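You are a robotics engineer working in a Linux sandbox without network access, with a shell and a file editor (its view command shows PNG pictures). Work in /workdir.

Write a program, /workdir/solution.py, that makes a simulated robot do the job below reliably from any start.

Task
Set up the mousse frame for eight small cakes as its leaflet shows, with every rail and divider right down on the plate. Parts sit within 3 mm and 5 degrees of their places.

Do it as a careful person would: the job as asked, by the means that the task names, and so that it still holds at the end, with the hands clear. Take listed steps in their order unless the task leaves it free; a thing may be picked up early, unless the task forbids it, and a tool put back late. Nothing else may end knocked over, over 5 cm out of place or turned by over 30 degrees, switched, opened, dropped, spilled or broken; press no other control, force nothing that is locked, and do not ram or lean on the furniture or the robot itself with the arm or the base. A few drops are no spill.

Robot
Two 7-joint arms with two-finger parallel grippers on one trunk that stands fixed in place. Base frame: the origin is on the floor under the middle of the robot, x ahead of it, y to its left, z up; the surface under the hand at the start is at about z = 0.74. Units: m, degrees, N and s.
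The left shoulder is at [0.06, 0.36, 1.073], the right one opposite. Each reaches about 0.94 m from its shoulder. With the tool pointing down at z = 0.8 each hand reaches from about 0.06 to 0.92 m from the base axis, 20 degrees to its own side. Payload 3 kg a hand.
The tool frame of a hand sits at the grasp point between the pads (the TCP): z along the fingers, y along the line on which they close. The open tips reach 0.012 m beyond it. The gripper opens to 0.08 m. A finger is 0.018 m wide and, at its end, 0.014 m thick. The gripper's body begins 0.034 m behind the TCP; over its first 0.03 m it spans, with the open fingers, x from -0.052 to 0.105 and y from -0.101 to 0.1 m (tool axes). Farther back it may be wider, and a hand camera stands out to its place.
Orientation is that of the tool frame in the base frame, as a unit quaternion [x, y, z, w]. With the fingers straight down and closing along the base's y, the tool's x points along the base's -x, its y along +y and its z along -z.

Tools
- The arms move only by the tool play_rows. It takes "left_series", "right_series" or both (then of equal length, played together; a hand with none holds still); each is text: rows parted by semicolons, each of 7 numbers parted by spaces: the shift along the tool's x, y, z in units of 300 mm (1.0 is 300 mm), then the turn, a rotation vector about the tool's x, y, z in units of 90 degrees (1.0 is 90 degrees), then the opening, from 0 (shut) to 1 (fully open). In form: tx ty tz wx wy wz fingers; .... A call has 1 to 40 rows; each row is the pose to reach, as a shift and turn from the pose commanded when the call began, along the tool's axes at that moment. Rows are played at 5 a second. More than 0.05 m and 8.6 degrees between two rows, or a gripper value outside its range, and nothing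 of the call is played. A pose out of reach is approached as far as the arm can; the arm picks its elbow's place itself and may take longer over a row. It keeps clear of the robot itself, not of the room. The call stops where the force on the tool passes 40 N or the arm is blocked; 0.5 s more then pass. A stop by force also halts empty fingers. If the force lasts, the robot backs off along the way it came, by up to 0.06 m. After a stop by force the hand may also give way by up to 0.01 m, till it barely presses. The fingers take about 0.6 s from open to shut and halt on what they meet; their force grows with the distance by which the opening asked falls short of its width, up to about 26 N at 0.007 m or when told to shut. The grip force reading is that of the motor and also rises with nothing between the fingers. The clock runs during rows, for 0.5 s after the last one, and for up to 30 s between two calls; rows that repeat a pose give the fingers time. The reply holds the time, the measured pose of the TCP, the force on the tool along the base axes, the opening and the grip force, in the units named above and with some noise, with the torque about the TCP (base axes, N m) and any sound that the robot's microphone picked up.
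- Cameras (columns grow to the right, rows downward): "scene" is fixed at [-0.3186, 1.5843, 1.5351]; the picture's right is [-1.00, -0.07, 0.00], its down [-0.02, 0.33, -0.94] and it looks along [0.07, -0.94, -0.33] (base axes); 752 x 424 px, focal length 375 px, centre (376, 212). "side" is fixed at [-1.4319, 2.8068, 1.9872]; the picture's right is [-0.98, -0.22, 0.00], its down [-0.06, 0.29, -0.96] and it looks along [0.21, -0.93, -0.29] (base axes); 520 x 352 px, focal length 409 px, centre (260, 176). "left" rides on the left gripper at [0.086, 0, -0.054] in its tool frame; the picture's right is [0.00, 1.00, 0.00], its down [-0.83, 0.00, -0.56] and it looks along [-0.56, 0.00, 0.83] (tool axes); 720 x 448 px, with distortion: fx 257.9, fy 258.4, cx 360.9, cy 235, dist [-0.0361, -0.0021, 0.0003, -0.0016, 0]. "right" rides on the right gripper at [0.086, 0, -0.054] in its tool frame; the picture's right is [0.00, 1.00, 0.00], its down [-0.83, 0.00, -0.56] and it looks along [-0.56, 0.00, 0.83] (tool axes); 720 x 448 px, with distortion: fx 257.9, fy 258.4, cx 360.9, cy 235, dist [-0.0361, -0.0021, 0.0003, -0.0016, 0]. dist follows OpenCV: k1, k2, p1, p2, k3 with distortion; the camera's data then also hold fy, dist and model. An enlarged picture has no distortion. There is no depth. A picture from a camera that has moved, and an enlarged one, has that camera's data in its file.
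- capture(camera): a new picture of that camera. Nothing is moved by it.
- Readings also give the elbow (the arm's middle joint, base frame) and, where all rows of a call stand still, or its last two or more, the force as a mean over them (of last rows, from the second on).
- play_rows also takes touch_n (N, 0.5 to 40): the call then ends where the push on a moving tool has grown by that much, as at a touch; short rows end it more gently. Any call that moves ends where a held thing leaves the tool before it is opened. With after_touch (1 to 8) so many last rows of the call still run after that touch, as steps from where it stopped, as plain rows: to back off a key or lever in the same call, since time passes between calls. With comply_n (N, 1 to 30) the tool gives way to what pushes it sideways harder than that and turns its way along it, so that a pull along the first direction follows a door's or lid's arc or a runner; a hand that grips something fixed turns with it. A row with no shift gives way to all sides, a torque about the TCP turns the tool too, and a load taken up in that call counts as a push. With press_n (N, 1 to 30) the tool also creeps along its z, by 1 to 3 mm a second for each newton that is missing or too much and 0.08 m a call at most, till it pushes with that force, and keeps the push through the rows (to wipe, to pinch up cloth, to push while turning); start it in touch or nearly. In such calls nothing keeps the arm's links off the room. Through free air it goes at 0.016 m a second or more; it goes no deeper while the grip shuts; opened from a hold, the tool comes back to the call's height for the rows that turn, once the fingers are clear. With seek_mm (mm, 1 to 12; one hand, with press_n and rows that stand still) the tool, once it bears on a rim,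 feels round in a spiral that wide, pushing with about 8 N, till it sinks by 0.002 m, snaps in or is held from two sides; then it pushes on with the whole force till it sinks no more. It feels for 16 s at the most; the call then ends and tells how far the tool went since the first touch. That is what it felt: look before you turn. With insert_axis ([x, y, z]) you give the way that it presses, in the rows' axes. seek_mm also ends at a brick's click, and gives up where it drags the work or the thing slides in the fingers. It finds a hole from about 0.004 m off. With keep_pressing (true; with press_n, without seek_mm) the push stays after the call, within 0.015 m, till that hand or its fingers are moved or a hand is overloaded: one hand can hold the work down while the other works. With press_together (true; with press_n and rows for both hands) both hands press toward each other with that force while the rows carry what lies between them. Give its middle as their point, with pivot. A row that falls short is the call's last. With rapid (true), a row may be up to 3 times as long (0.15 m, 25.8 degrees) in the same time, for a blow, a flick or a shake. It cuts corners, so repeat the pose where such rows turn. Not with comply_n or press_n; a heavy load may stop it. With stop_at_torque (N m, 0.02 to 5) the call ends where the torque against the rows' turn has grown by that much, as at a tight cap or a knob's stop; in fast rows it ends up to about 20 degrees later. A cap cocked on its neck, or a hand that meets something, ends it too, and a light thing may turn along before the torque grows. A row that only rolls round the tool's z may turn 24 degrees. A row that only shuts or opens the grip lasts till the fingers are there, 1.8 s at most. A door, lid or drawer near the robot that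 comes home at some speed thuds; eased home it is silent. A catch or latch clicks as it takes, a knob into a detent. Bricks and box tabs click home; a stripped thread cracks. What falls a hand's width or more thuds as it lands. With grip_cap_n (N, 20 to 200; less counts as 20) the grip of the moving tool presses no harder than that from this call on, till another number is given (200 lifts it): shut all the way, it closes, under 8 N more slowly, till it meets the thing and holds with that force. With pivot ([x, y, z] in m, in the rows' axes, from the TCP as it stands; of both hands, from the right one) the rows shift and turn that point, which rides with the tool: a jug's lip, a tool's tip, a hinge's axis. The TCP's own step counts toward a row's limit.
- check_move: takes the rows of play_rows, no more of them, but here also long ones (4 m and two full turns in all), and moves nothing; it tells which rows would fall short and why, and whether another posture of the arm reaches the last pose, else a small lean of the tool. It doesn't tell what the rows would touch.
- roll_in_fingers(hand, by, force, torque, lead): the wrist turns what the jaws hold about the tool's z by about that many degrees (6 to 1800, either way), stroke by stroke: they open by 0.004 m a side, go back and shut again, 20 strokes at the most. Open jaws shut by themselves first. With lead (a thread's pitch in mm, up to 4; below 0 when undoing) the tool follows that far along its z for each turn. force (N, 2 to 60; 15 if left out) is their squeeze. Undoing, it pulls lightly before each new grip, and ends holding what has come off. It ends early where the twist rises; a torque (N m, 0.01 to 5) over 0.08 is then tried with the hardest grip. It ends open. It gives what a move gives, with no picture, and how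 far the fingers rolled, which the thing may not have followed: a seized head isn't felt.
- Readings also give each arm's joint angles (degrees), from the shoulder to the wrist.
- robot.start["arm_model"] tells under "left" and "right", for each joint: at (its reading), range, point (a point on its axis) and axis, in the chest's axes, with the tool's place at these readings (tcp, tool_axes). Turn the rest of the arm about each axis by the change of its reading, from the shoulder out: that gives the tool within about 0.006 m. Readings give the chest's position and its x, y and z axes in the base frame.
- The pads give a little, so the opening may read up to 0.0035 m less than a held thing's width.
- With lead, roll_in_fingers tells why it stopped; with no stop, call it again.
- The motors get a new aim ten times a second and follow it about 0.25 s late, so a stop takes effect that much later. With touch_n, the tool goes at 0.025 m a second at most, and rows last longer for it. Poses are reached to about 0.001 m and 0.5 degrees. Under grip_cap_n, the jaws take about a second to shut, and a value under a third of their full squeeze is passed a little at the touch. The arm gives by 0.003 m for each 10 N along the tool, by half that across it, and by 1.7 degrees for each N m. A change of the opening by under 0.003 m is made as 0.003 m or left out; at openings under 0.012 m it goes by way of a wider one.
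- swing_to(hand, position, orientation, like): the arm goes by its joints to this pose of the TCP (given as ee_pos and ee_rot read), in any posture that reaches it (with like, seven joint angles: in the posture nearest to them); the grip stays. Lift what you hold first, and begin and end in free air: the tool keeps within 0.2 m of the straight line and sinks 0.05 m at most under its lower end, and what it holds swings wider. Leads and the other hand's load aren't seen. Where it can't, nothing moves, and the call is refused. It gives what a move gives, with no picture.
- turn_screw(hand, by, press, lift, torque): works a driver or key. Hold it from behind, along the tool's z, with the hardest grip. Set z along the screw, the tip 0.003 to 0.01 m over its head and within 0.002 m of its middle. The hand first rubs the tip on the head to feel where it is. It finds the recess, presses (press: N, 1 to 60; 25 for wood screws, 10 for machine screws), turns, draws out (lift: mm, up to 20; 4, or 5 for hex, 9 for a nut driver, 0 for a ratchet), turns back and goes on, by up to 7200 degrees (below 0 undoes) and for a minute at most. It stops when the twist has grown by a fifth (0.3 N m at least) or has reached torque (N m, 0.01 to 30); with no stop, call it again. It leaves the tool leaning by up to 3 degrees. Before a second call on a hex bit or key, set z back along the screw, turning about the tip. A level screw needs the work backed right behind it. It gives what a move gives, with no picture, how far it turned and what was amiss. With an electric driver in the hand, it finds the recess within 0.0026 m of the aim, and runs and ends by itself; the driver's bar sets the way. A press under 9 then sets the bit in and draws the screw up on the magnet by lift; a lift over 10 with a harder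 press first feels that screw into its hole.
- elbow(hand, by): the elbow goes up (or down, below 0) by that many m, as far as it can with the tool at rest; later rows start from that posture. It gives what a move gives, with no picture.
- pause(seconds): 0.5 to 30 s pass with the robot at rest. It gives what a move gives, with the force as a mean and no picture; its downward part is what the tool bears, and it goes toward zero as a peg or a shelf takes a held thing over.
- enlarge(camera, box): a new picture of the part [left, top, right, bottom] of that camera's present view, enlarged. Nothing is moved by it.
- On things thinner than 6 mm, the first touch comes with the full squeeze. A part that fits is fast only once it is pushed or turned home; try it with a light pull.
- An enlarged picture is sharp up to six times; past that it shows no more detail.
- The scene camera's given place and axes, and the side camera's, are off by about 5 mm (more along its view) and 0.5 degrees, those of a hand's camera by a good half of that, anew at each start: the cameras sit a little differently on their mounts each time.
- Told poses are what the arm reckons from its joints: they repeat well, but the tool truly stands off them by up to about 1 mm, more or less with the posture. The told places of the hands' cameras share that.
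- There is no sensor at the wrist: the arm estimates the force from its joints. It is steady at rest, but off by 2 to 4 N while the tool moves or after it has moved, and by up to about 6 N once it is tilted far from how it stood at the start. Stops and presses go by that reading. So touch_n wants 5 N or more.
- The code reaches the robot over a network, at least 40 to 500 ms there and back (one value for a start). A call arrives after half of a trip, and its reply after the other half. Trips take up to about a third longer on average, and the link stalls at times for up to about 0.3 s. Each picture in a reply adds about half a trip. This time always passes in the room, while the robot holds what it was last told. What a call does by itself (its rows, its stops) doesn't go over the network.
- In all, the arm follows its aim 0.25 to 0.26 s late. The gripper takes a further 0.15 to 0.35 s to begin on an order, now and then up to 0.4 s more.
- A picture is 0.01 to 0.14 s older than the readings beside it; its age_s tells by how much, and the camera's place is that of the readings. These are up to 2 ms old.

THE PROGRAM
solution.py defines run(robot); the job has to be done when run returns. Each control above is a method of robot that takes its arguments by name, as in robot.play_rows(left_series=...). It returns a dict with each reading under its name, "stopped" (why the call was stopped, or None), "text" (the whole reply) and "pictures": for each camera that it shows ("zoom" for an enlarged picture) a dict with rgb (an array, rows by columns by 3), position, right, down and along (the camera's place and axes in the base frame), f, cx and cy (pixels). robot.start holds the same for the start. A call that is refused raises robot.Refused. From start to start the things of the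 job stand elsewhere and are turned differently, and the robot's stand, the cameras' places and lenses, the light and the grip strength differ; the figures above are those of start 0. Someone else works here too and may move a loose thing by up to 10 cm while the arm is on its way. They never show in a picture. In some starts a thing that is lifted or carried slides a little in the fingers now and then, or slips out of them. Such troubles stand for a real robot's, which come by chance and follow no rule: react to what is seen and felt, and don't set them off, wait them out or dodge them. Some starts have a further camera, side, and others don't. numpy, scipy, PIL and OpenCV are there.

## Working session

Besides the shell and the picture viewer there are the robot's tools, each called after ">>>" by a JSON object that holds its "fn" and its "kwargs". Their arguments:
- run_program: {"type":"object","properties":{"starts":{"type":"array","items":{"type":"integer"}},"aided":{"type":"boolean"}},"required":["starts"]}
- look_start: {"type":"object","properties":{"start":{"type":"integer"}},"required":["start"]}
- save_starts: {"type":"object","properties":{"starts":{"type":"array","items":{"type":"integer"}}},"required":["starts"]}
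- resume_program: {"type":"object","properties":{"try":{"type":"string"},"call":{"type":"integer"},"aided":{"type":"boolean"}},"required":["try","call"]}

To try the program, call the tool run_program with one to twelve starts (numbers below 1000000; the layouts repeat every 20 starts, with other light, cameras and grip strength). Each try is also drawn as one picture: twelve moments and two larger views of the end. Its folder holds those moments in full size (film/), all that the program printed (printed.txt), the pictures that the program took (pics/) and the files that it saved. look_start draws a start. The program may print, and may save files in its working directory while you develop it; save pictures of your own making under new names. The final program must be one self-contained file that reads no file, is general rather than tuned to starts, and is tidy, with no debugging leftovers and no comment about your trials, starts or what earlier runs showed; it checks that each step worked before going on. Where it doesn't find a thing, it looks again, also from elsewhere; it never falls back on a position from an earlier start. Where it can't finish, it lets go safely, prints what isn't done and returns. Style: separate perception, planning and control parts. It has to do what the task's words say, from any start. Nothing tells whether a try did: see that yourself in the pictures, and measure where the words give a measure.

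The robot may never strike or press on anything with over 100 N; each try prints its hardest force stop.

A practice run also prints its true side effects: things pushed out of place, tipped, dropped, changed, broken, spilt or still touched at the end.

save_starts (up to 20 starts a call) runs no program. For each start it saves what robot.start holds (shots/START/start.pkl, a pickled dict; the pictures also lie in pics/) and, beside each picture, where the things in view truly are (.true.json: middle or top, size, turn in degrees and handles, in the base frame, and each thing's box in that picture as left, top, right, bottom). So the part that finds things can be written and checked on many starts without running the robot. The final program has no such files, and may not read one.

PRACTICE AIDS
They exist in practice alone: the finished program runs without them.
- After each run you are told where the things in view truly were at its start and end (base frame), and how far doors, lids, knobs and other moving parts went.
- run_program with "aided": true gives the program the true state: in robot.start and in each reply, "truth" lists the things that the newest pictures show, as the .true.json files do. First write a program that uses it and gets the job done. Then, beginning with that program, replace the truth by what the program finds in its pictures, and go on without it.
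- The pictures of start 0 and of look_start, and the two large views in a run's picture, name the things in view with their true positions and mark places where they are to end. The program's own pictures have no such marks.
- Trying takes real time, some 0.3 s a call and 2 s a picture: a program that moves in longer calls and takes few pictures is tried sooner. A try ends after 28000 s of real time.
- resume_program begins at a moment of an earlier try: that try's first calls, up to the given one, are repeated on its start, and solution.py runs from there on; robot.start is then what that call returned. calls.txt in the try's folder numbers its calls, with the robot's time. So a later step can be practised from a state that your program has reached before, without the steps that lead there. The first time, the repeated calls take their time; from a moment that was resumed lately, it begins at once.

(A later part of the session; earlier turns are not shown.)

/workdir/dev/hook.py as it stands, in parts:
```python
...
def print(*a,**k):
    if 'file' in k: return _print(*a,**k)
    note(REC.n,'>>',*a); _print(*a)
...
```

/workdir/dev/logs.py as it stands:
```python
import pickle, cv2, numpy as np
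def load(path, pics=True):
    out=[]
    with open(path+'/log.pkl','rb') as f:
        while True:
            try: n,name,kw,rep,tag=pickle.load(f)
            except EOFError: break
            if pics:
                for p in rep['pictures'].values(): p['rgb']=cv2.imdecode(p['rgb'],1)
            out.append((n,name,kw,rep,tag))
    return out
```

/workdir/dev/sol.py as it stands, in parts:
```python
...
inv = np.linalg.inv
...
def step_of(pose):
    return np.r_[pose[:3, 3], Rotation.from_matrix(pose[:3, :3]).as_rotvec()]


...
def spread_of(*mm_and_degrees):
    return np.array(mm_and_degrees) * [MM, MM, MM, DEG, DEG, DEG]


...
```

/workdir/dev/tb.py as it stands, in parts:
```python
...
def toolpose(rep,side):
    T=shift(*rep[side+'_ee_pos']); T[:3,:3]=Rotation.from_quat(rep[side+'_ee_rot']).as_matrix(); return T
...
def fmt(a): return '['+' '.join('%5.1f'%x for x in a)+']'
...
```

>>> {"fn": "run_program", "kwargs": {"starts": [0,2,3,4,5,6,7,8,9,10], "aided": true}}

```text
start 0: the program ran to its end; ended at 162 s after 132 calls; force stops 0; side effects: mf wall0 is still touched; picture: runs/010_start0/film.png
truly, at the start (base frame, m): mousse frame plate middle [0.575, 0.051, 0.754], turned -155.0 degrees; long silver rail middle [0.535, 0.354, 0.766], turned -9.0 degrees; long silver rail middle [0.529, 0.319, 0.766], turned -9.0 degrees; long silver rail middle [0.524, 0.283, 0.766], turned -9.0 degrees; teal divider middle [0.638, -0.156, 0.766], turned 16.0 degrees; teal divider middle [0.648, -0.191, 0.766], turned 16.0 degrees; teal divider middle [0.658, -0.225, 0.766], turned 16.0 degrees; teal divider middle [0.668, -0.26, 0.766], turned 16.0 degrees; teal divider middle [0.678, -0.294, 0.766], turned 16.0 degrees; short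 drying rack middle [0.658, -0.225, 0.749], turned -74.0 degrees; blue bridge bar middle [0.575, -0.48, 0.744], turned -90.0 degrees; strainer disc middle [0.46, -0.5, 0.752], turned -90.0 degrees; long drying rack middle [0.529, 0.319, 0.749], turned -99.0 degrees; frame leaflet middle [0.86, 0.136, 0.873], turned -85.0 degrees; red knob middle [0.64, -0.5, 0.754], turned 90.0 degrees
truly, at the end (base frame, m): mousse frame plate middle [0.575, 0.051, 0.754], turned -155.0 degrees; long silver rail middle [0.553, 0.097, 0.769], turned 25.0 degrees; long silver rail middle [0.597, 0.003, 0.769], turned 25.0 degrees; long silver rail middle [0.576, 0.05, 0.769], turned 25.0 degrees; teal divider middle [0.379, -0.42, 1.056], turned 0.0 degrees; teal divider middle [0.648, -0.191, 0.766], turned 16.0 degrees; teal divider middle [0.658, -0.225, 0.766], turned 16.0 degrees; teal divider middle [0.668, -0.26, 0.766], turned 16.0 degrees; teal divider middle [0.678, -0.294, 0.766], turned 16.0 degrees; strainer disc middle [0.46, -0.5, 0.752], turned -90.0 degrees; long drying rack middle [0.529, 0.319, 0.749], turned -99.0 degrees; blue bridge bar middle [0.575, -0.48, 0.744], turned -90.0 degrees; glaze depositor middle [0.505, -0.69, 0.842], turned -90.0 degrees; red knob middle [0.64, -0.5, 0.754], turned 90.0 degrees
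middle divider: there is no way to the middle divider's place
middle divider: there is no way to the middle divider's place
middle divider: there is no way to the middle divider's place
middle divider: there is no way to the middle divider's place
middle divider: there is no way to the middle divider's place
middle divider: there is no way to the middle divider's place
middle divider: there is no way to the middle divider's place
middle divider: there is no way to the middle divider's place
Not done: the middle divider couldn't be set.

start 2: the program ran to its end; ended at 275 s after 218 calls; force stops 0; side effects: none; picture: runs/010_start2/film.png
truly, at the start (base frame, m): mousse frame plate middle [0.465, 0.077, 0.754], turned -27.0 degrees; long silver rail middle [0.526, 0.373, 0.766], turned -21.0 degrees; long silver rail middle [0.513, 0.339, 0.766], turned -21.0 degrees; long silver rail middle [0.5, 0.306, 0.766], turned -21.0 degrees; teal divider middle [0.411, -0.097, 0.766], turned 1.0 degrees; teal divider middle [0.412, -0.133, 0.766], turned 1.0 degrees; teal divider middle [0.413, -0.169, 0.766], turned 1.0 degrees; teal divider middle [0.414, -0.205, 0.766], turned 1.0 degrees; teal divider middle [0.415, -0.241, 0.766], turned 1.0 degrees; short drying rack middle [0.413, -0.169, 0.749], turned -89.0 degrees; long drying rack middle [0.513, 0.339, 0.749], turned -111.0 degrees; red knob middle [0.54, -0.5, 0.754], turned 90.0 degrees; blue bridge bar middle [0.475, -0.48, 0.744], turned -90.0 degrees; frame leaflet middle [0.776, -0.017, 0.873], turned -83.0 degrees; strainer disc middle [0.36, -0.5, 0.752], turned -90.0 degrees
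truly, at the end (base frame, m): mousse frame plate middle [0.465, 0.077, 0.754], turned -27.0 degrees; long silver rail middle [0.488, 0.124, 0.769], turned -27.0 degrees; long silver rail middle [0.441, 0.031, 0.769], turned -27.0 degrees; long silver rail middle [0.464, 0.077, 0.769], turned -27.0 degrees; teal divider middle [0.465, 0.077, 0.769], turned 63.0 degrees; teal divider middle [0.421, 0.099, 0.769], turned 63.0 degrees; teal divider middle [0.507, 0.055, 0.769], turned 63.0 degrees; teal divider middle [0.379, 0.121, 0.769], turned 63.0 degrees; teal divider middle [0.55, 0.034, 0.769], turned 63.0 degrees; strainer disc middle [0.36, -0.5, 0.752], turned -90.0 degrees; blue bridge bar middle [0.475, -0.48, 0.744], turned -90.0 degrees; long drying rack middle [0.513, 0.339, 0.749], turned -111.0 degrees; red knob middle [0.54, -0.5, 0.754], turned 90.0 degrees; glaze depositor middle [0.405, -0.69, 0.842], turned -90.0 degrees; short drying rack middle [0.413, -0.169, 0.749], turned -89.0 degrees
The frame is set up.

start 3: the program ran to its end; ended at 207 s after 136 calls; force stops 0; side effects: mf wall0 is still touched; picture: runs/010_start3/film.png
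truly, at the start (base frame, m): mousse frame plate middle [0.496, 0.049, 0.754], turned -172.0 degrees; long silver rail middle [0.466, 0.274, 0.766], turned 5.0 degrees; long silver rail middle [0.469, 0.238, 0.766], turned 5.0 degrees; long silver rail middle [0.473, 0.203, 0.766], turned 5.0 degrees; teal divider middle [0.512, -0.113, 0.766], turned 26.0 degrees; teal divider middle [0.528, -0.145, 0.766], turned 26.0 degrees; teal divider middle [0.543, -0.177, 0.766], turned 26.0 degrees; teal divider middle [0.559, -0.21, 0.766], turned 26.0 degrees; teal divider middle [0.575, -0.242, 0.766], turned 26.0 degrees; long drying rack middle [0.469, 0.238, 0.749], turned -85.0 degrees; short drying rack middle [0.543, -0.177, 0.749], turned -64.0 degrees; blue bridge bar middle [0.525, -0.48, 0.744], turned -90.0 degrees; red knob middle [0.59, -0.5, 0.754], turned 90.0 degrees; strainer disc middle [0.41, -0.5, 0.752], turned -90.0 degrees; frame leaflet middle [0.789, 0.115, 0.873], turned -92.0 degrees; glaze depositor middle [0.455, -0.69, 0.842], turned -90.0 degrees
truly, at the end (base frame, m): mousse frame plate middle [0.42, 0.056, 0.754], turned -172.0 degrees; long silver rail middle [0.412, 0.107, 0.769], turned 8.0 degrees; long silver rail middle [0.427, 0.004, 0.769], turned 8.0 degrees; long silver rail middle [0.42, 0.055, 0.769], turned 8.0 degrees; teal divider middle [0.38, -0.421, 1.054], turned 0.0 degrees; teal divider middle [0.528, -0.145, 0.766], turned 26.0 degrees; teal divider middle [0.544, -0.178, 0.766], turned 26.0 degrees; teal divider middle [0.559, -0.21, 0.766], turned 26.0 degrees; teal divider middle [0.575, -0.242, 0.766], turned 26.0 degrees; strainer disc middle [0.41, -0.5, 0.752], turned -90.0 degrees; blue bridge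 bar middle [0.525, -0.48, 0.744], turned -90.0 degrees; long drying rack middle [0.47, 0.238, 0.749], turned -85.0 degrees; red knob middle [0.59, -0.5, 0.754], turned 90.0 degrees; glaze depositor middle [0.455, -0.69, 0.842], turned -90.0 degrees; short drying rack middle [0.544, -0.178, 0.749], turned -64.0 degrees
middle divider: there is no way to the middle divider's place
middle divider: there is no way to the middle divider's place
middle divider: there is no way to the middle divider's place
middle divider: there is no way to the middle divider's place
middle divider: there is no way to the middle divider's place
middle divider: there is no way to the middle divider's place
middle divider: there is no way to the middle divider's place
middle divider: there is no way to the middle divider's place
Not done: the middle divider couldn't be set.

start 4: the program ran to its end; ended at 172 s after 129 calls; force stops 0; side effects: mf wall0 is still touched; picture: runs/010_start4/film.png
truly, at the start (base frame, m): mousse frame plate middle [0.499, 0.056, 0.754], turned 97.0 degrees; long silver rail middle [0.63, 0.37, 0.766], turned -10.0 degrees; long silver rail middle [0.624, 0.335, 0.766], turned -10.0 degrees; long silver rail middle [0.618, 0.299, 0.766], turned -10.0 degrees; teal divider middle [0.442, -0.138, 0.766], turned 0.0 degrees; teal divider middle [0.442, -0.174, 0.766], turned 0.0 degrees; teal divider middle [0.442, -0.21, 0.766], turned 0.0 degrees; teal divider middle [0.442, -0.246, 0.766], turned 0.0 degrees; teal divider middle [0.442, -0.282, 0.766], turned 0.0 degrees; short drying rack middle [0.442, -0.21, 0.749], turned -90.0 degrees; long drying rack middle [0.624, 0.335, 0.749], turned -100.0 degrees; frame leaflet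 middle [0.81, -0.073, 0.873], turned -96.0 degrees; blue bridge bar middle [0.575, -0.48, 0.744], turned -90.0 degrees; red knob middle [0.64, -0.5, 0.754], turned 90.0 degrees; strainer disc middle [0.46, -0.5, 0.752], turned -90.0 degrees
truly, at the end (base frame, m): mousse frame plate middle [0.499, 0.056, 0.754], turned 97.0 degrees; long silver rail middle [0.55, 0.061, 0.769], turned -83.0 degrees; long silver rail middle [0.447, 0.049, 0.769], turned -83.0 degrees; long silver rail middle [0.499, 0.056, 0.769], turned -83.0 degrees; teal divider middle [0.381, -0.42, 1.056], turned 0.0 degrees; teal divider middle [0.442, -0.174, 0.766], turned 0.0 degrees; teal divider middle [0.442, -0.21, 0.766], turned 0.0 degrees; teal divider middle [0.442, -0.246, 0.766], turned 0.0 degrees; teal divider middle [0.442, -0.282, 0.766], turned 0.0 degrees; strainer disc middle [0.46, -0.5, 0.752], turned -90.0 degrees; blue bridge bar middle [0.575, -0.48, 0.744], turned -90.0 degrees; short drying rack middle [0.442, -0.21, 0.749], turned -90.0 degrees; glaze depositor middle [0.505, -0.69, 0.842], turned -90.0 degrees; long drying rack middle [0.624, 0.335, 0.749], turned -100.0 degrees; red knob middle [0.64, -0.5, 0.754], turned 90.0 degrees
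middle divider: there is no way to the middle divider's place
middle divider: there is no way to the middle divider's place
middle divider: there is no way to the middle divider's place
middle divider: there is no way to the middle divider's place
middle divider: there is no way to the middle divider's place
middle divider: there is no way to the middle divider's place
middle divider: there is no way to the middle divider's place
middle divider: there is no way to the middle divider's place
Not done: the middle divider couldn't be set.

start 5: the program ran to its end; ended at 145 s after 132 calls; force stops 0; side effects: mf wall0 is still touched; picture: runs/010_start5/film.png
truly, at the start (base frame, m): mousse frame plate middle [0.536, 0.062, 0.754], turned 93.0 degrees; long silver rail middle [0.416, 0.353, 0.766], turned 17.0 degrees; long silver rail middle [0.426, 0.319, 0.766], turned 17.0 degrees; long silver rail middle [0.437, 0.284, 0.766], turned 17.0 degrees; teal divider middle [0.337, -0.122, 0.766], turned 26.0 degrees; teal divider middle [0.352, -0.154, 0.766], turned 26.0 degrees; teal divider middle [0.368, -0.187, 0.766], turned 26.0 degrees; teal divider middle [0.384, -0.219, 0.766], turned 26.0 degrees; teal divider middle [0.4, -0.251, 0.766], turned 26.0 degrees; long drying rack middle [0.426, 0.319, 0.749], turned -73.0 degrees; short drying rack middle [0.368, -0.187, 0.749], turned -64.0 degrees; frame leaflet middle [0.758, -0.068, 0.873], turned -83.0 degrees; blue bridge bar middle [0.475, -0.48, 0.744], turned -90.0 degrees; red knob middle [0.54, -0.5, 0.754], turned 90.0 degrees; strainer disc middle [0.36, -0.5, 0.752], turned -90.0 degrees
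truly, at the end (base frame, m): mousse frame plate middle [0.536, 0.062, 0.754], turned 93.0 degrees; long silver rail middle [0.484, 0.06, 0.769], turned -88.0 degrees; long silver rail middle [0.588, 0.065, 0.769], turned -87.0 degrees; long silver rail middle [0.535, 0.062, 0.769], turned -87.0 degrees; teal divider middle [0.381, -0.42, 1.056], turned 0.0 degrees; teal divider middle [0.352, -0.154, 0.766], turned 26.0 degrees; teal divider middle [0.368, -0.187, 0.766], turned 26.0 degrees; teal divider middle [0.384, -0.219, 0.766], turned 26.0 degrees; teal divider middle [0.4, -0.251, 0.766], turned 26.0 degrees; strainer disc middle [0.36, -0.5, 0.752], turned -90.0 degrees; long drying rack middle [0.426, 0.319, 0.749], turned -73.0 degrees; blue bridge bar middle [0.475, -0.48, 0.744], turned -90.0 degrees; red knob middle [0.54, -0.5, 0.754], turned 90.0 degrees; glaze depositor middle [0.405, -0.69, 0.842], turned -90.0 degrees; short drying rack middle [0.368, -0.187, 0.749], turned -64.0 degrees
middle divider: there is no way to the middle divider's place
middle divider: there is no way to the middle divider's place
middle divider: there is no way to the middle divider's place
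middle divider: there is no way to the middle divider's place
middle divider: there is no way to the middle divider's place
middle divider: there is no way to the middle divider's place
middle divider: there is no way to the middle divider's place
middle divider: there is no way to the middle divider's place
Not done: the middle divider couldn't be set.

start 6: the program ran to its end; ended at 160 s after 133 calls; force stops 0; side effects: mf wall0 is still touched; picture: runs/010_start6/film.png
truly, at the start (base frame, m): mousse frame plate middle [0.436, 0.165, 0.754], turned -27.0 degrees; long silver rail middle [0.412, 0.44, 0.766], turned -29.0 degrees; long silver rail middle [0.395, 0.409, 0.766], turned -29.0 degrees; long silver rail middle [0.377, 0.377, 0.766], turned -29.0 degrees; teal divider middle [0.415, -0.061, 0.766], turned -35.0 degrees; teal divider middle [0.394, -0.09, 0.766], turned -35.0 degrees; teal divider middle [0.374, -0.12, 0.766], turned -35.0 degrees; teal divider middle [0.353, -0.149, 0.766], turned -35.0 degrees; teal divider middle [0.333, -0.179, 0.766], turned -35.0 degrees; short drying rack middle [0.374, -0.12, 0.749], turned -125.0 degrees; frame leaflet middle [0.764, 0.185, 0.873], turned -104.0 degrees; long drying rack middle [0.395, 0.409, 0.749], turned -119.0 degrees; blue bridge bar middle [0.475, -0.38, 0.744], turned -90.0 degrees; red knob middle [0.54, -0.4, 0.754], turned 90.0 degrees
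truly, at the end (base frame, m): mousse frame plate middle [0.436, 0.165, 0.754], turned -27.0 degrees; long silver rail middle [0.46, 0.211, 0.769], turned -27.0 degrees; long silver rail middle [0.412, 0.119, 0.769], turned -27.0 degrees; long silver rail middle [0.436, 0.165, 0.769], turned -27.0 degrees; teal divider middle [0.377, -0.419, 1.058], turned 0.0 degrees; teal divider middle [0.394, -0.09, 0.766], turned -35.0 degrees; teal divider middle [0.374, -0.12, 0.766], turned -35.0 degrees; teal divider middle [0.353, -0.149, 0.766], turned -35.0 degrees; teal divider middle [0.333, -0.179, 0.766], turned -35.0 degrees; long drying rack middle [0.395, 0.409, 0.749], turned -119.0 degrees; glaze depositor middle [0.405, -0.59, 0.842], turned -90.0 degrees; strainer disc middle [0.36, -0.4, 0.752], turned -90.0 degrees; blue bridge bar middle [0.475, -0.38, 0.744], turned -90.0 degrees; red knob middle [0.54, -0.4, 0.754], turned 90.0 degrees; piston rod middle [0.475, -0.77, 0.838], turned -90.0 degrees; short drying rack middle [0.374, -0.12, 0.749], turned -125.0 degrees
middle divider: there is no way to the middle divider's place
middle divider: there is no way to the middle divider's place
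middle divider: there is no way to the middle divider's place
middle divider: there is no way to the middle divider's place
middle divider: there is no way to the middle divider's place
middle divider: there is no way to the middle divider's place
middle divider: there is no way to the middle divider's place
middle divider: there is no way to the middle divider's place
Not done: the middle divider couldn't be set.

start 7: the program ran to its end; ended at 147 s after 129 calls; force stops 0; side effects: mf wall0 is still touched; picture: runs/010_start7/film.png
truly, at the start (base frame, m): mousse frame plate middle [0.504, 0.056, 0.754], turned -24.0 degrees; long silver rail middle [0.606, 0.315, 0.766], turned 6.0 degrees; long silver rail middle [0.61, 0.279, 0.766], turned 6.0 degrees; long silver rail middle [0.614, 0.243, 0.766], turned 6.0 degrees; teal divider middle [0.498, -0.159, 0.766], turned 1.0 degrees; teal divider middle [0.498, -0.195, 0.766], turned 1.0 degrees; teal divider middle [0.499, -0.231, 0.766], turned 1.0 degrees; teal divider middle [0.5, -0.267, 0.766], turned 1.0 degrees; teal divider middle [0.5, -0.303, 0.766], turned 1.0 degrees; short drying rack middle [0.499, -0.231, 0.749], turned -89.0 degrees; blue bridge bar middle [0.575, -0.48, 0.744], turned -90.0 degrees; strainer disc middle [0.46, -0.5, 0.752], turned -90.0 degrees; red knob middle [0.64, -0.5, 0.754], turned 90.0 degrees; long drying rack middle [0.61, 0.279, 0.749], turned -84.0 degrees; frame leaflet middle [0.801, -0.02, 0.873], turned -82.0 degrees; glaze depositor middle [0.505, -0.69, 0.842], turned -90.0 degrees
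truly, at the end (base frame, m): mousse frame plate middle [0.504, 0.056, 0.754], turned -24.0 degrees; long silver rail middle [0.525, 0.104, 0.769], turned -24.0 degrees; long silver rail middle [0.483, 0.009, 0.769], turned -24.0 degrees; long silver rail middle [0.504, 0.056, 0.769], turned -24.0 degrees; teal divider middle [0.38, -0.42, 1.057], turned 0.0 degrees; teal divider middle [0.498, -0.195, 0.766], turned 1.0 degrees; teal divider middle [0.499, -0.231, 0.766], turned 1.0 degrees; teal divider middle [0.5, -0.267, 0.766], turned 1.0 degrees; teal divider middle [0.5, -0.303, 0.766], turned 1.0 degrees; strainer disc middle [0.46, -0.5, 0.752], turned -90.0 degrees; blue bridge bar middle [0.575, -0.48, 0.744], turned -90.0 degrees; short drying rack middle [0.499, -0.231, 0.749], turned -89.0 degrees; glaze depositor middle [0.505, -0.69, 0.842], turned -90.0 degrees; red knob middle [0.64, -0.5, 0.754], turned 90.0 degrees; long drying rack middle [0.61, 0.279, 0.749], turned -84.0 degrees
middle divider: there is no way to the middle divider's place
middle divider: there is no way to the middle divider's place
middle divider: there is no way to the middle divider's place
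middle divider: there is no way to the middle divider's place
middle divider: there is no way to the middle divider's place
middle divider: there is no way to the middle divider's place
middle divider: there is no way to the middle divider's place
middle divider: there is no way to the middle divider's place
Not done: the middle divider couldn't be set.

start 8: the program ran to its end; ended at 180 s after 140 calls; force stops 0; side effects: mf wall0 is still touched; picture: runs/010_start8/film.png
truly, at the start (base frame, m): mousse frame plate middle [0.457, 0.145, 0.754], turned 18.0 degrees; long silver rail middle [0.446, 0.423, 0.766], turned -20.0 degrees; long silver rail middle [0.434, 0.389, 0.766], turned -20.0 degrees; long silver rail middle [0.422, 0.355, 0.766], turned -20.0 degrees; teal divider middle [0.527, -0.068, 0.766], turned 31.0 degrees; teal divider middle [0.546, -0.099, 0.766], turned 31.0 degrees; teal divider middle [0.564, -0.13, 0.766], turned 31.0 degrees; teal divider middle [0.583, -0.161, 0.766], turned 31.0 degrees; teal divider middle [0.601, -0.192, 0.766], turned 31.0 degrees; frame leaflet middle [0.734, 0.199, 0.873], turned -87.0 degrees; short drying rack middle [0.564, -0.13, 0.749], turned -59.0 degrees; long drying rack middle [0.434, 0.389, 0.749], turned -110.0 degrees; red knob middle [0.54, -0.45, 0.754], turned 90.0 degrees; blue bridge bar middle [0.475, -0.43, 0.744], turned -90.0 degrees
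truly, at the end (base frame, m): mousse frame plate middle [0.457, 0.145, 0.754], turned 18.0 degrees; long silver rail middle [0.441, 0.194, 0.769], turned 18.0 degrees; long silver rail middle [0.473, 0.095, 0.769], turned 18.0 degrees; long silver rail middle [0.457, 0.145, 0.769], turned 18.0 degrees; teal divider middle [0.378, -0.418, 1.058], turned 0.0 degrees; teal divider middle [0.546, -0.099, 0.766], turned 31.0 degrees; teal divider middle [0.564, -0.13, 0.766], turned 31.0 degrees; teal divider middle [0.583, -0.161, 0.766], turned 31.0 degrees; teal divider middle [0.601, -0.192, 0.766], turned 31.0 degrees; strainer disc middle [0.36, -0.45, 0.752], turned -90.0 degrees; long drying rack middle [0.434, 0.389, 0.749], turned -110.0 degrees; blue bridge bar middle [0.475, -0.43, 0.744], turned -90.0 degrees; red knob middle [0.54, -0.45, 0.754], turned 90.0 degrees; glaze depositor middle [0.405, -0.64, 0.842], turned -90.0 degrees
middle rail: the rail didn't go in
middle divider: there is no way to the middle divider's place
middle divider: there is no way to the middle divider's place
middle divider: there is no way to the middle divider's place
middle divider: there is no way to the middle divider's place
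middle divider: there is no way to the middle divider's place
middle divider: there is no way to the middle divider's place
middle divider: there is no way to the middle divider's place
middle divider: there is no way to the middle divider's place
Not done: the middle divider couldn't be set.

start 9: the program ran to its end; ended at 172 s after 133 calls; force stops 0; side effects: mf wall0 is still touched; picture: runs/010_start9/film.png
truly, at the start (base frame, m): mousse frame plate middle [0.474, 0.097, 0.754], turned -99.0 degrees; long silver rail middle [0.44, 0.419, 0.766], turned 16.0 degrees; long silver rail middle [0.45, 0.384, 0.766], turned 16.0 degrees; long silver rail middle [0.46, 0.35, 0.766], turned 16.0 degrees; teal divider middle [0.445, -0.138, 0.766], turned 9.0 degrees; teal divider middle [0.451, -0.173, 0.766], turned 9.0 degrees; teal divider middle [0.456, -0.209, 0.766], turned 9.0 degrees; teal divider middle [0.461, -0.245, 0.766], turned 9.0 degrees; teal divider middle [0.467, -0.28, 0.766], turned 9.0 degrees; long drying rack middle [0.45, 0.384, 0.749], turned -74.0 degrees; red knob middle [0.54, -0.45, 0.754], turned 90.0 degrees; short drying rack middle [0.456, -0.209, 0.749], turned -81.0 degrees; blue bridge bar middle [0.475, -0.43, 0.744], turned -90.0 degrees; frame leaflet middle [0.789, -0.003, 0.873], turned -98.0 degrees; strainer disc middle [0.36, -0.45, 0.752], turned -90.0 degrees
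truly, at the end (base frame, m): mousse frame plate middle [0.474, 0.097, 0.754], turned -99.0 degrees; long silver rail middle [0.422, 0.105, 0.769], turned -99.0 degrees; long silver rail middle [0.525, 0.088, 0.769], turned -99.0 degrees; long silver rail middle [0.473, 0.097, 0.769], turned -99.0 degrees; teal divider middle [0.381, -0.42, 1.057], turned 1.0 degrees; teal divider middle [0.451, -0.173, 0.766], turned 9.0 degrees; teal divider middle [0.456, -0.209, 0.766], turned 9.0 degrees; teal divider middle [0.461, -0.245, 0.766], turned 9.0 degrees; teal divider middle [0.467, -0.28, 0.766], turned 9.0 degrees; strainer disc middle [0.36, -0.45, 0.752], turned -90.0 degrees; long drying rack middle [0.45, 0.383, 0.749], turned -75.0 degrees; blue bridge bar middle [0.475, -0.43, 0.744], turned -90.0 degrees; red knob middle [0.54, -0.45, 0.754], turned 90.0 degrees; glaze depositor middle [0.405, -0.64, 0.842], turned -90.0 degrees; short drying rack middle [0.456, -0.209, 0.749], turned -81.0 degrees
middle divider: there is no way to the middle divider's place
middle divider: there is no way to the middle divider's place
middle divider: there is no way to the middle divider's place
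middle divider: there is no way to the middle divider's place
middle divider: there is no way to the middle divider's place
middle divider: there is no way to the middle divider's place
middle divider: there is no way to the middle divider's place
middle divider: there is no way to the middle divider's place
Not done: the middle divider couldn't be set.

start 10: the program ran to its end; ended at 188 s after 132 calls; force stops 0; side effects: mf wall0 is still touched; picture: runs/010_start10/film.png
truly, at the start (base frame, m): mousse frame plate middle [0.557, 0.1, 0.754], turned 82.0 degrees; long silver rail middle [0.549, 0.392, 0.766], turned 21.0 degrees; long silver rail middle [0.561, 0.359, 0.766], turned 21.0 degrees; long silver rail middle [0.574, 0.325, 0.766], turned 21.0 degrees; teal divider middle [0.41, -0.103, 0.766], turned 38.0 degrees; teal divider middle [0.432, -0.131, 0.766], turned 38.0 degrees; teal divider middle [0.454, -0.16, 0.766], turned 38.0 degrees; teal divider middle [0.477, -0.188, 0.766], turned 38.0 degrees; teal divider middle [0.499, -0.217, 0.766], turned 38.0 degrees; long drying rack middle [0.561, 0.359, 0.749], turned -69.0 degrees; short drying rack middle [0.454, -0.16, 0.749], turned -52.0 degrees; red knob middle [0.59, -0.45, 0.754], turned 90.0 degrees; blue bridge bar middle [0.525, -0.43, 0.744], turned -90.0 degrees; frame leaflet middle [0.818, 0.031, 0.873], turned -75.0 degrees; strainer disc middle [0.41, -0.45, 0.752], turned -90.0 degrees
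truly, at the end (base frame, m): mousse frame plate middle [0.557, 0.1, 0.754], turned 82.0 degrees; long silver rail middle [0.505, 0.106, 0.769], turned -98.0 degrees; long silver rail middle [0.608, 0.093, 0.769], turned -98.0 degrees; long silver rail middle [0.557, 0.099, 0.769], turned -97.0 degrees; teal divider middle [0.382, -0.419, 1.034], turned 0.0 degrees; teal divider middle [0.432, -0.131, 0.766], turned 38.0 degrees; teal divider middle [0.454, -0.16, 0.766], turned 38.0 degrees; teal divider middle [0.477, -0.188, 0.766], turned 38.0 degrees; teal divider middle [0.499, -0.217, 0.766], turned 38.0 degrees; strainer disc middle [0.41, -0.45, 0.752], turned -90.0 degrees; blue bridge bar middle [0.525, -0.43, 0.744], turned -90.0 degrees; glaze depositor middle [0.455, -0.64, 0.842], turned -90.0 degrees; long drying rack middle [0.561, 0.359, 0.749], turned -69.0 degrees; red knob middle [0.59, -0.45, 0.754], turned 90.0 degrees; short drying rack middle [0.454, -0.16, 0.749], turned -52.0 degrees
middle divider: there is no way to the middle divider's place
middle divider: there is no way to the middle divider's place
middle divider: there is no way to the middle divider's place
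middle divider: there is no way to the middle divider's place
middle divider: there is no way to the middle divider's place
middle divider: there is no way to the middle divider's place
middle divider: there is no way to the middle divider's place
middle divider: there is no way to the middle divider's place
Not done: the middle divider couldn't be set.
```

```bash
cd /workdir; head -24 runs/010_start0/notes.txt; echo; head -22 runs/010_start8/notes.txt; grep -h -E "held|set " runs/010_start{3,4,10}/notes.txt; grep -h leaflets runs/010_*/notes.txt; cd dev; python - <<'E'
from logs import load
L=load('../runs/010_start0',False)
for n,name,kw,rep,tag in L:
    if name=='check_move' and 'fall short' in rep['text'] and n<125: print(n,rep['text'][:700])
E
```

```text
leaflets ['[85.9 13.3 -85.0]', '[86.8 -72.9 -88.6]']
cal right [3.4 1.2 5.8 -1.1 0.5 1.1] table 0.7406
cal left [2.2 -0.2 -2.5 -0.1 2.0 3.2] table 0.7386
38 middle rail
  52 held True 0.67/239 [0.1 0.3 2.3 0.4 -0.3 0.1] T[-0.8 0.4 -0.6] tilt 0
  57 stop stopped in row 5 (left hand): the force on the tool changed by as much as was asked; the c
  62 set True 0.65/454 [0.4 -0.1 0.5 0.6 -0.0 -0.1] h 0.6 T[-0.1 0.6 -0.6] tilt 0
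62 outer rail
  74 held True 0.72/232 [0.4 0.5 1.0 -0.3 -0.2 0.1] T[0.3 0.1 0.1] tilt 0
  84 set True 0.70/452 [-0.4 -0.1 0.4 0.5 -0.1 -0.0] h 0.6 T[0.3 0.4 -0.5] tilt 0
84 outer rail
  96 held True 0.68/240 [-0.1 0.5 1.6 -0.2 -0.5 0.1] T[-0.2 0.8 -0.2] tilt 0
  106 set True 0.68/460 [-0.5 -0.2 0.4 0.3 -0.1 0.0] h 0.6 T[-0.2 0.2 -0.8] tilt 0
106 middle divider
  115 right hand would fall short: row 4, 5, 6 (row 4: the arm would meet the other arm; short by 0.043 m and 17.0 d
  116 right hand would fall short: row 4, 5, 6 (row 4: the arm would meet the other arm; short by 0.043 m and 19.0 d
116 >> middle divider: there is no way to the middle divider's place
  117 right hand would fall short: row 4, 5, 6 (row 4: the arm would meet the other arm; short by 0.043 m and 17.0 d
  118 right hand would fall short: row 4, 5, 6 (row 4: the arm would meet the other arm; short by 0.043 m and 19.0 d
118 >> middle divider: there is no way to the middle divider's place
  119 right hand would fall short: row 4, 5, 6 (row 4: the arm would meet the other arm; short by 0.043 m and 17.0 d
  120 right hand would fall short: row 4, 5, 6 (row 4: the arm would meet the other arm; short by 0.043 m and 19.0 d
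120 >> middle divider: there is no way to the middle divider's place
  121 right hand would fall short: row 4, 5, 6 (row 4: the arm would meet the other arm; short by 0.043 m and 17.0 d

leaflets ['[73.3 20.2 -86.8]', '[101.1 -18.4 -90.0]']
cal right [2.5 0.7 -4.2 -1.5 0.5 2.0] table 0.7396
cal left [0.1 1.9 4.6 1.0 -0.1 2.0] table 0.7386
38 middle rail
  52 held True 0.68/228 [0.9 0.8 2.6 -0.3 0.0 0.2] T[-0.3 0.5 -0.5] tilt 0
  57 stop stopped in row 3 (left hand): the force on the tool changed by as much as was asked; the c
58 >> middle rail: the rail didn't go in
  62 held True 0.67/227 [1.2 -0.3 2.3 0.2 2.3 0.2] T[-0.3 -0.0 -0.4] tilt 2
  72 set True 0.65/450 [0.4 0.0 0.5 0.9 -0.0 -0.0] h 0.5 T[-0.4 0.3 -0.8] tilt 0
72 outer rail
  84 held True 0.70/218 [0.3 0.3 0.9 0.3 -0.2 0.1] T[-0.6 -0.1 -0.8] tilt 0
  94 set True 0.68/472 [-0.6 -0.0 0.5 0.6 -0.1 -0.1] h 0.7 T[-0.7 0.5 -1.0] tilt 0
94 outer rail
  106 held True 0.64/234 [0.4 0.3 1.4 -0.5 0.0 0.2] T[-1.2 0.8 -0.8] tilt 0
  114 set True 0.65/462 [0.3 0.4 0.4 1.8 -0.1 0.0] h 0.6 T[-0.9 0.8 -1.0] tilt 0
114 middle divider
  123 right hand would fall short: row 4, 5, 6 (row 4: the arm would meet the other arm; short by 0.045 m and 15.0 d
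  124 right hand would fall short: row 4, 5, 6, 7 (row 4: the arm would meet the other arm; short by 0.014 m and 6.0
124 >> middle divider: there is no way to the middle divider's place
  125 right hand would fall short: row 4, 5, 6 (row 4: the arm would meet the other arm; short by 0.045 m and 15.0 d
  126 right hand would fall short: row 4, 5, 6, 7 (row 4: the arm would meet the other arm; short by 0.014 m and 6.0
126 >> middle divider: there is no way to the middle divider's place
  52 held True 0.63/245 [-0.0 -0.3 1.5 0.1 -0.2 -0.2] T[0.2 -0.7 -0.9] tilt 0
  56 held True 0.67/280 [-0.4 -0.0 2.8 -0.6 -0.2 -0.1] T[0.5 0.1 -1.0] tilt 0
  66 set True 0.64/457 [0.2 0.1 0.4 1.1 -0.0 0.0] h 0.4 T[0.3 0.0 -1.1] tilt 0
  78 held True 0.71/265 [-0.5 0.4 2.4 -0.4 0.2 -0.2] T[0.2 -0.5 -0.3] tilt 1
  88 set True 0.68/460 [-0.3 -0.1 0.4 0.9 -0.0 -0.0] h 0.5 T[-0.5 -0.5 -1.1] tilt 0
  100 held True 0.68/294 [0.4 0.3 1.4 -0.8 -0.1 -0.1] T[0.5 -0.2 -1.1] tilt 0
  110 set True 0.61/427 [-0.4 -0.2 0.2 0.4 -0.0 -0.0] h 0.3 T[0.4 -0.8 -1.2] tilt 0
  52 held True 0.58/243 [0.8 -0.2 2.1 0.0 0.4 -0.2] T[-0.5 0.5 0.1] tilt 0
  59 set True 0.61/455 [0.5 -0.4 0.3 -0.9 0.0 -0.1] h 0.4 T[-0.1 0.5 -0.9] tilt 0
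  71 held True 0.60/237 [0.7 -0.1 1.4 -0.2 0.5 -0.1] T[0.0 0.3 -0.0] tilt 0
  81 set True 0.64/457 [-0.5 -0.1 0.3 -0.6 0.0 -0.1] h 0.4 T[0.1 0.9 -1.0] tilt 0
  93 held True 0.59/246 [0.2 -0.2 2.0 -0.0 0.3 -0.1] T[-0.1 0.6 -0.3] tilt 0
  103 set True 0.62/459 [-0.4 0.1 -0.1 -0.4 -0.2 0.0] h 0.2 T[-0.1 1.0 -1.4] tilt 0
  54 held True 0.58/232 [0.2 0.4 2.2 -0.8 0.6 0.0] T[-0.7 1.4 -0.4] tilt 0
  64 set True 0.67/457 [-0.3 -0.1 0.2 -0.8 -0.0 0.2] h 0.2 T[-1.0 1.4 -1.4] tilt 0
  76 held True 0.56/235 [1.2 -0.0 2.0 -0.1 0.5 -0.1] T[-0.4 1.1 -1.3] tilt 0
  84 set True 0.66/457 [-0.3 0.2 0.0 -0.1 0.0 -0.0] h 0.1 T[-1.1 0.7 -1.6] tilt 0
  96 held True 0.69/232 [0.2 0.2 2.0 0.1 0.3 -0.0] T[-0.7 0.6 -1.0] tilt 0
  106 set True 0.69/458 [-0.7 0.0 0.2 -0.7 0.0 -0.1] h 0.3 T[-0.7 1.0 -1.1] tilt 0
leaflets ['[85.9 13.3 -85.0]', '[86.8 -72.9 -88.6]']
leaflets ['[81.3 2.7 -76.0]', '[81.2 -67.1 -90.2]']
leaflets ['[91.4 56.3 -128.8]', '[77.5 -1.4 -82.9]']
leaflets ['[78.7 11.4 -91.9]', '[81.7 -72.2 -89.6]']
leaflets ['[80.8 -7.3 -95.8]', '[85.3 -69.8 -91.1]']
leaflets ['[100.8 28.5 -90.1]', '[75.9 -6.9 -83.3]']
leaflets ['[76.0 18.1 -104.0]', '[76.7 -62.8 -89.9]']
leaflets ['[80.2 -1.8 -82.2]']
leaflets ['[73.3 20.2 -86.8]', '[101.1 -18.4 -90.0]']
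leaflets ['[78.8 -0.3 -98.1]', '[75.8 -57.3 -92.3]']
115 right hand would fall short: row 4, 5, 6 (row 4: the arm would meet the other arm; short by 0.043 m and 17.0 degrees; no clear posture reaches the last pose from here; it does with the tool turned by [28.0, -10.0, 0.0] degrees about the base axes)
116 right hand would fall short: row 4, 5, 6 (row 4: the arm would meet the other arm; short by 0.043 m and 19.0 degrees; no clear posture reaches the last pose from here; it does with the tool turned by [10.0, 28.0, 0.0] degrees about the base axes)
117 right hand would fall short: row 4, 5, 6 (row 4: the arm would meet the other arm; short by 0.043 m and 17.0 degrees; no clear posture reaches the last pose from here; it does with the tool turned by [28.0, -10.0, 0.0] degrees about the base axes)
118 right hand would fall short: row 4, 5, 6 (row 4: the arm would meet the other arm; short by 0.043 m and 19.0 degrees; no clear posture reaches the last pose from here; it does with the tool turned by [10.0, 28.0, 0.0] degrees about the base axes)
119 right hand would fall short: row 4, 5, 6 (row 4: the arm would meet the other arm; short by 0.043 m and 17.0 degrees; no clear posture reaches the last pose from here; it does with the tool turned by [28.0, -10.0, 0.0] degrees about the base axes)
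120 right hand would fall short: row 4, 5, 6 (row 4: the arm would meet the other arm; short by 0.043 m and 19.0 degrees; no clear posture reaches the last pose from here; it does with the tool turned by [10.0, 28.0, 0.0] degrees about the base axes)
121 right hand would fall short: row 4, 5, 6 (row 4: the arm would meet the other arm; short by 0.043 m and 17.0 degrees; no clear posture reaches the last pose from here; it does with the tool turned by [28.0, -10.0, 0.0] degrees about the base axes)
122 right hand would fall short: row 4, 5, 6 (row 4: the arm would meet the other arm; short by 0.043 m and 19.0 degrees; no clear posture reaches the last pose from here; it does with the tool turned by [10.0, 28.0, 0.0] degrees about the base axes)
123 right hand would fall short: row 4, 5, 6 (row 4: the arm would meet the other arm; short by 0.043 m and 17.0 degrees; no clear posture reaches the last pose from here; it does with the tool turned by [28.0, -10.0, 0.0] degrees about the base axes)
124 right hand would fall short: row 4, 5, 6 (row 4: the arm would meet the other arm; short by 0.043 m and 19.0 degrees; no clear posture reaches the last pose from here; it does with the tool turned by [10.0, 28.0, 0.0] degrees about the base axes)
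```

```bash
cd /workdir/dev; cat > stops.py <<'E'
import sys,glob
from logs import load
import numpy as np
for r in sys.argv[1:]:
  for d in sorted(glob.glob('../runs/'+r)):
    L=load(d,False)
    for i,(n,name,kw,rep,tag) in enumerate(L):
        if name=='play_rows' and 'touch_n' in kw:
            s='left' if 'left_series' in kw else 'right'
            rows=np.array([[float(x) for x in q.split()] for q in kw[s+'_series'].split(';')])
            prev=[l[3] for l in L[:i] if s+'_ee_pos' in l[3]][-1]
            if rows[0,6]==0 and rep['stopped']:
                print(d[8:],n,s,'asked %.1f went %.1f'%(rows[-1,2]*300,(prev[s+'_ee_pos'][2]-rep[s+'_ee_pos'][2])*1000),rep[s+'_wrist_force'],rep[s+'_ft_torque'],rep['stopped'][:20])
E
python stops.py '010_*' '009_*'; python - <<'E'
from logs import load
L=load('/workdir/runs/010_start8',False)
for n,name,kw,rep,tag in L[53:59]+L[64:68]:
    print(n,name,rep.get('left_ee_pos'),rep.get('left_wrist_force'),rep['text'][:330].replace('\n',' | ') if n==57 else '')
for n in (51,52,61,62):
    print(n,[ (t['name'][:12],t['centre'],t['yaw'],t['tilt']) for t in L[n][3].get('truth',[]) if 'plate' in t['name'] or ('rail' in t['name'] and t['centre'][2]>.78)])
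E
```

```text
010_start0 57 left asked 24.1 went 19.7 [-3.4, -1.6, 0.1] [0.23, -0.24, 0.03] stopped in row 5 (le
010_start2 57 left asked 24.3 went 23.4 [1.2, 0.7, 0.2] [0.01, 0.17, -0.11] stopped in row 5 (le
010_start2 79 left asked 24.5 went 23.8 [0.2, 0.3, 0.8] [0.02, 0.08, 0.09] stopped in row 5 (le
010_start2 101 left asked 25.0 went 24.4 [-1.5, 1.2, 1.0] [0.09, 0.1, 0.0] stopped in row 5 (le
010_start3 61 left asked 24.5 went 15.4 [-1.1, -0.8, -0.2] [0.07, -0.04, 0.1] stopped in row 5 (le
010_start3 83 left asked 24.9 went 24.0 [0.5, 0.7, 2.3] [-0.03, 0.22, 0.18] stopped in row 5 (le
010_start4 54 left asked 24.3 went 23.6 [0.0, -0.3, 0.8] [0.18, 0.07, 0.21] stopped in row 5 (le
010_start4 98 left asked 24.8 went 15.4 [-0.2, 0.9, -0.8] [-0.08, 0.07, 0.19] stopped in row 5 (le
010_start6 58 left asked 24.3 went 23.7 [0.2, -1.5, 0.5] [0.13, -0.04, 0.05] stopped in row 5 (le
010_start6 102 left asked 24.1 went 23.3 [-1.6, 0.4, 2.8] [0.13, -0.42, 0.01] stopped in row 5 (le
010_start7 76 left asked 24.9 went 24.0 [0.9, -1.4, -0.9] [0.08, 0.08, 0.2] stopped in row 5 (le
010_start7 98 left asked 24.0 went 14.6 [1.1, 0.1, 0.8] [0.16, 0.04, 0.13] stopped in row 5 (le
010_start8 57 left asked 24.3 went 5.2 [-1.8, 0.9, 0.1] [-0.05, -0.18, 0.0] stopped in row 3 (le
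010_start9 58 left asked 24.8 went 15.6 [1.6, -4.1, -0.4] [0.3, 0.02, -0.06] stopped in row 5 (le
010_start9 80 left asked 24.1 went 22.7 [-1.1, -1.1, -0.6] [-0.03, -0.05, -0.21] stopped in row 5 (le
010_start9 102 left asked 24.3 went 15.7 [-0.8, -2.2, -1.5] [0.06, -0.01, -0.12] stopped in row 5 (le
009_start1 57 left asked 24.4 went 14.9 [-0.3, 0.5, 0.4] [0.07, 0.01, 0.1] stopped in row 5 (le
53 play_rows [0.4569, 0.1447, 0.7946] [0.6, 1.1, 1.0] 
54 play_rows [0.458, 0.1449, 0.7944] [0.3, 0.0, -0.3] 
55 play_rows [0.4567, 0.1452, 0.7947] [-1.1, 1.1, -0.9] 
56 play_rows [0.4578, 0.1442, 0.7943] [-1.1, 0.7, -0.3] 
57 play_rows [0.4576, 0.1446, 0.7891] [-1.8, 0.9, 0.1] time_s: 84.8 | left_ee_pos: [0.4576, 0.1446, 0.7891] | left_ee_rot: [-0.164, 0.986, 0.0, 0.002] | left_wrist_force: [-1.8, 0.9, 0.1] | left_ft_torque: [-0.05, -0.18, 0.0] | left_finger_gap: 0.004 | left_finger_force: 21.8 | left_joint angles: [29.4, 19.2, -0.8, 145.4, 0.7, 15.1, 46.9] | left_elbow: [0.219, 0.2719, 1.344] | right_ee_pos: [0.3921, 
58 play_rows [0.4573, 0.1445, 0.8203] [-0.7, 0.4, -0.1] 
64 play_rows [0.457, 0.1458, 0.7946] [0.7, 0.0, -1.2] 
65 play_rows [0.4572, 0.1456, 0.7942] [0.6, 0.5, -0.3] 
66 play_rows [0.4569, 0.1456, 0.794] [0.7, 1.3, 0.7] 
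67 play_rows [0.4575, 0.1454, 0.7709] [-3.2, 0.6, 3.9] 
51 [('mousse frame', [0.457, 0.145, 0.754], 18.0, 0), ('long silver ', [0.456, 0.145, 0.833], 18.0, 0)]
52 [('mousse frame', [0.457, 0.145, 0.754], 18.0, 0), ('long silver ', [0.456, 0.145, 0.833], 18.0, 0)]
61 [('mousse frame', [0.457, 0.145, 0.754], 18.0, 0), ('long silver ', [0.456, 0.144, 0.833], 18.0, 2)]
62 [('mousse frame', [0.457, 0.145, 0.754], 18.0, 0), ('long silver ', [0.456, 0.144, 0.833], 18.0, 2)]
```

```bash
cd /workdir/dev; python - <<'E'
from logs import load
from tb import *
L=load('/workdir/runs/010_start9',False)
print(L[58][3]['text'][-500:]); print(L[58][3]['stopped'])
for run,rng in (('010_start8',range(50,68)),('010_start9',range(50,60))):
  L=load('/workdir/runs/'+run,False); prev=None
  for n,name,kw,rep,tag in L:
    if 'left_ee_pos' not in rep: continue
    T=toolpose(rep,'left')
    if n in rng and name=='play_rows' and 'left_series' in kw:
        rows=np.array([[float(x) for x in q.split()] for q in kw['left_series'].split(';')])
        print(n,len(rows),'asked',fmt(rows[-1,:6]*np.repeat([300,90],3)),'got',fmt(step_of(inv(prev)@T)/spread_of(1,1,1,1,1,1)),rep['time_s'])
    elif n in rng: print(n,name,'drift',fmt(step_of(inv(prev)@T)/spread_of(1,1,1,1,1,1)),rep['time_s'])
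    prev=T
E
```

```text
: [-0.38, -0.03, 0.15]
right_finger_gap: 0.08
right_finger_force: 0.1
right_joint angles: [60.9, -35.0, -0.9, 167.5, -38.6, 25.6, 62.0]
right_elbow: [0.006, -0.46, 1.3791]
left joints allow a turn about the tool's z of: [190.0, -220.0]
chest position: [-0.0001, -0.0, 1.0731]
chest axes: [[1.0, 0.0, 0.0], [0.0, 1.0, 0.0], [0.0, 0.0, 1.0]]
stopped in row 5 (left hand): the force on the tool changed by as much as was asked; the commanded pose now lies on the row's line, as far along as the tool got
stopped in row 5 (left hand): the force on the tool changed by as much as was asked; the commanded pose now lies on the row's line, as far along as the tool got
50 play_rows drift [ -0.1   0.7   0.2   0.0  -0.1   0.0] 76.9
53 3 asked [ -0.4  -0.5  40.6   0.3  -0.2  -0.3] got [  0.1  -1.0  40.3   0.0   0.0  -0.6] 80.4
54 1 asked [ -0.3  -0.1   0.1   0.2  -0.0   0.2] got [ -1.1  -0.2   0.2   0.5   0.1   0.1] 81.4
55 1 asked [  0.8   0.0  -0.1  -0.2  -0.1   0.1] got [  1.1   0.7  -0.3  -0.3  -0.4   0.5] 82.5
56 1 asked [ -0.3  -0.7   0.2   0.1   0.3  -0.3] got [ -0.7  -1.3   0.4  -0.0   0.1  -0.6] 83.5
57 5 asked [  0.5   0.7  24.3   0.1   0.2   0.2] got [  0.1   0.5   5.2  -0.1  -0.0  -0.1] 84.8
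58 2 asked [  0.2   0.2 -30.4   0.2   0.2   0.4] got [  0.2  -0.0 -31.2   0.6   0.7   0.5] 86.0
60 3 asked [  0.2   0.0 -15.2  -0.4  -0.5  -0.1] got [  0.5   0.2 -14.6  -0.5  -0.7   0.0] 87.7
63 3 asked [ -0.5   0.8  40.7  -0.4  -2.2  -0.1] got [ -0.6   0.9  40.8  -0.6  -2.0  -0.1] 91.0
64 1 asked [  0.1  -0.1  -0.1   0.2  -0.2  -0.0] got [  0.2   0.2  -0.5   0.7  -0.5  -0.0] 92.0
65 1 asked [ -0.1  -0.3   0.4  -0.4   0.3  -0.0] got [ -0.1  -0.3   0.4  -0.7   0.5   0.0] 93.0
66 1 asked [ -0.0  -0.0   0.0   0.2  -0.2  -0.0] got [  0.3   0.1   0.2   0.1  -0.6  -0.0] 94.1
67 5 asked [  0.9  -0.3  24.3   0.2   0.3  -0.0] got [  0.6  -0.5  23.1   0.5   0.4  -0.0] 95.8
51 play_rows drift [  0.3   0.2   0.4  -0.0  -0.0   0.0] 74.8
54 3 asked [  0.7   0.1  41.9   0.6  -0.3  -0.1] got [  0.7   0.8  41.7   0.5   0.1  -0.0] 77.9
55 1 asked [ -0.3  -1.0  -0.2   0.1  -0.4  -0.1] got [  0.0  -1.7  -0.5  -0.1  -0.6  -0.6] 78.8
56 1 asked [ -0.4   0.8   0.3   0.3   0.1   0.5] got [ -0.2   1.2   0.6   0.5  -0.3   0.5] 79.7
57 1 asked [ -0.1  -0.4  -0.3  -0.3   0.4   0.0] got [ -0.3  -0.3  -0.6  -0.3   0.8   0.2] 80.6
58 5 asked [  0.2   0.1  24.8   0.1  -0.3  -0.1] got [  0.5   0.4  15.6  -0.2  -0.5  -0.2] 82.4
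59 1 asked [  0.0   0.0   0.0  -0.0  -0.0  -0.0] got [ -0.9  -0.9   0.0  -0.0  -0.0  -0.0] 83.9
```

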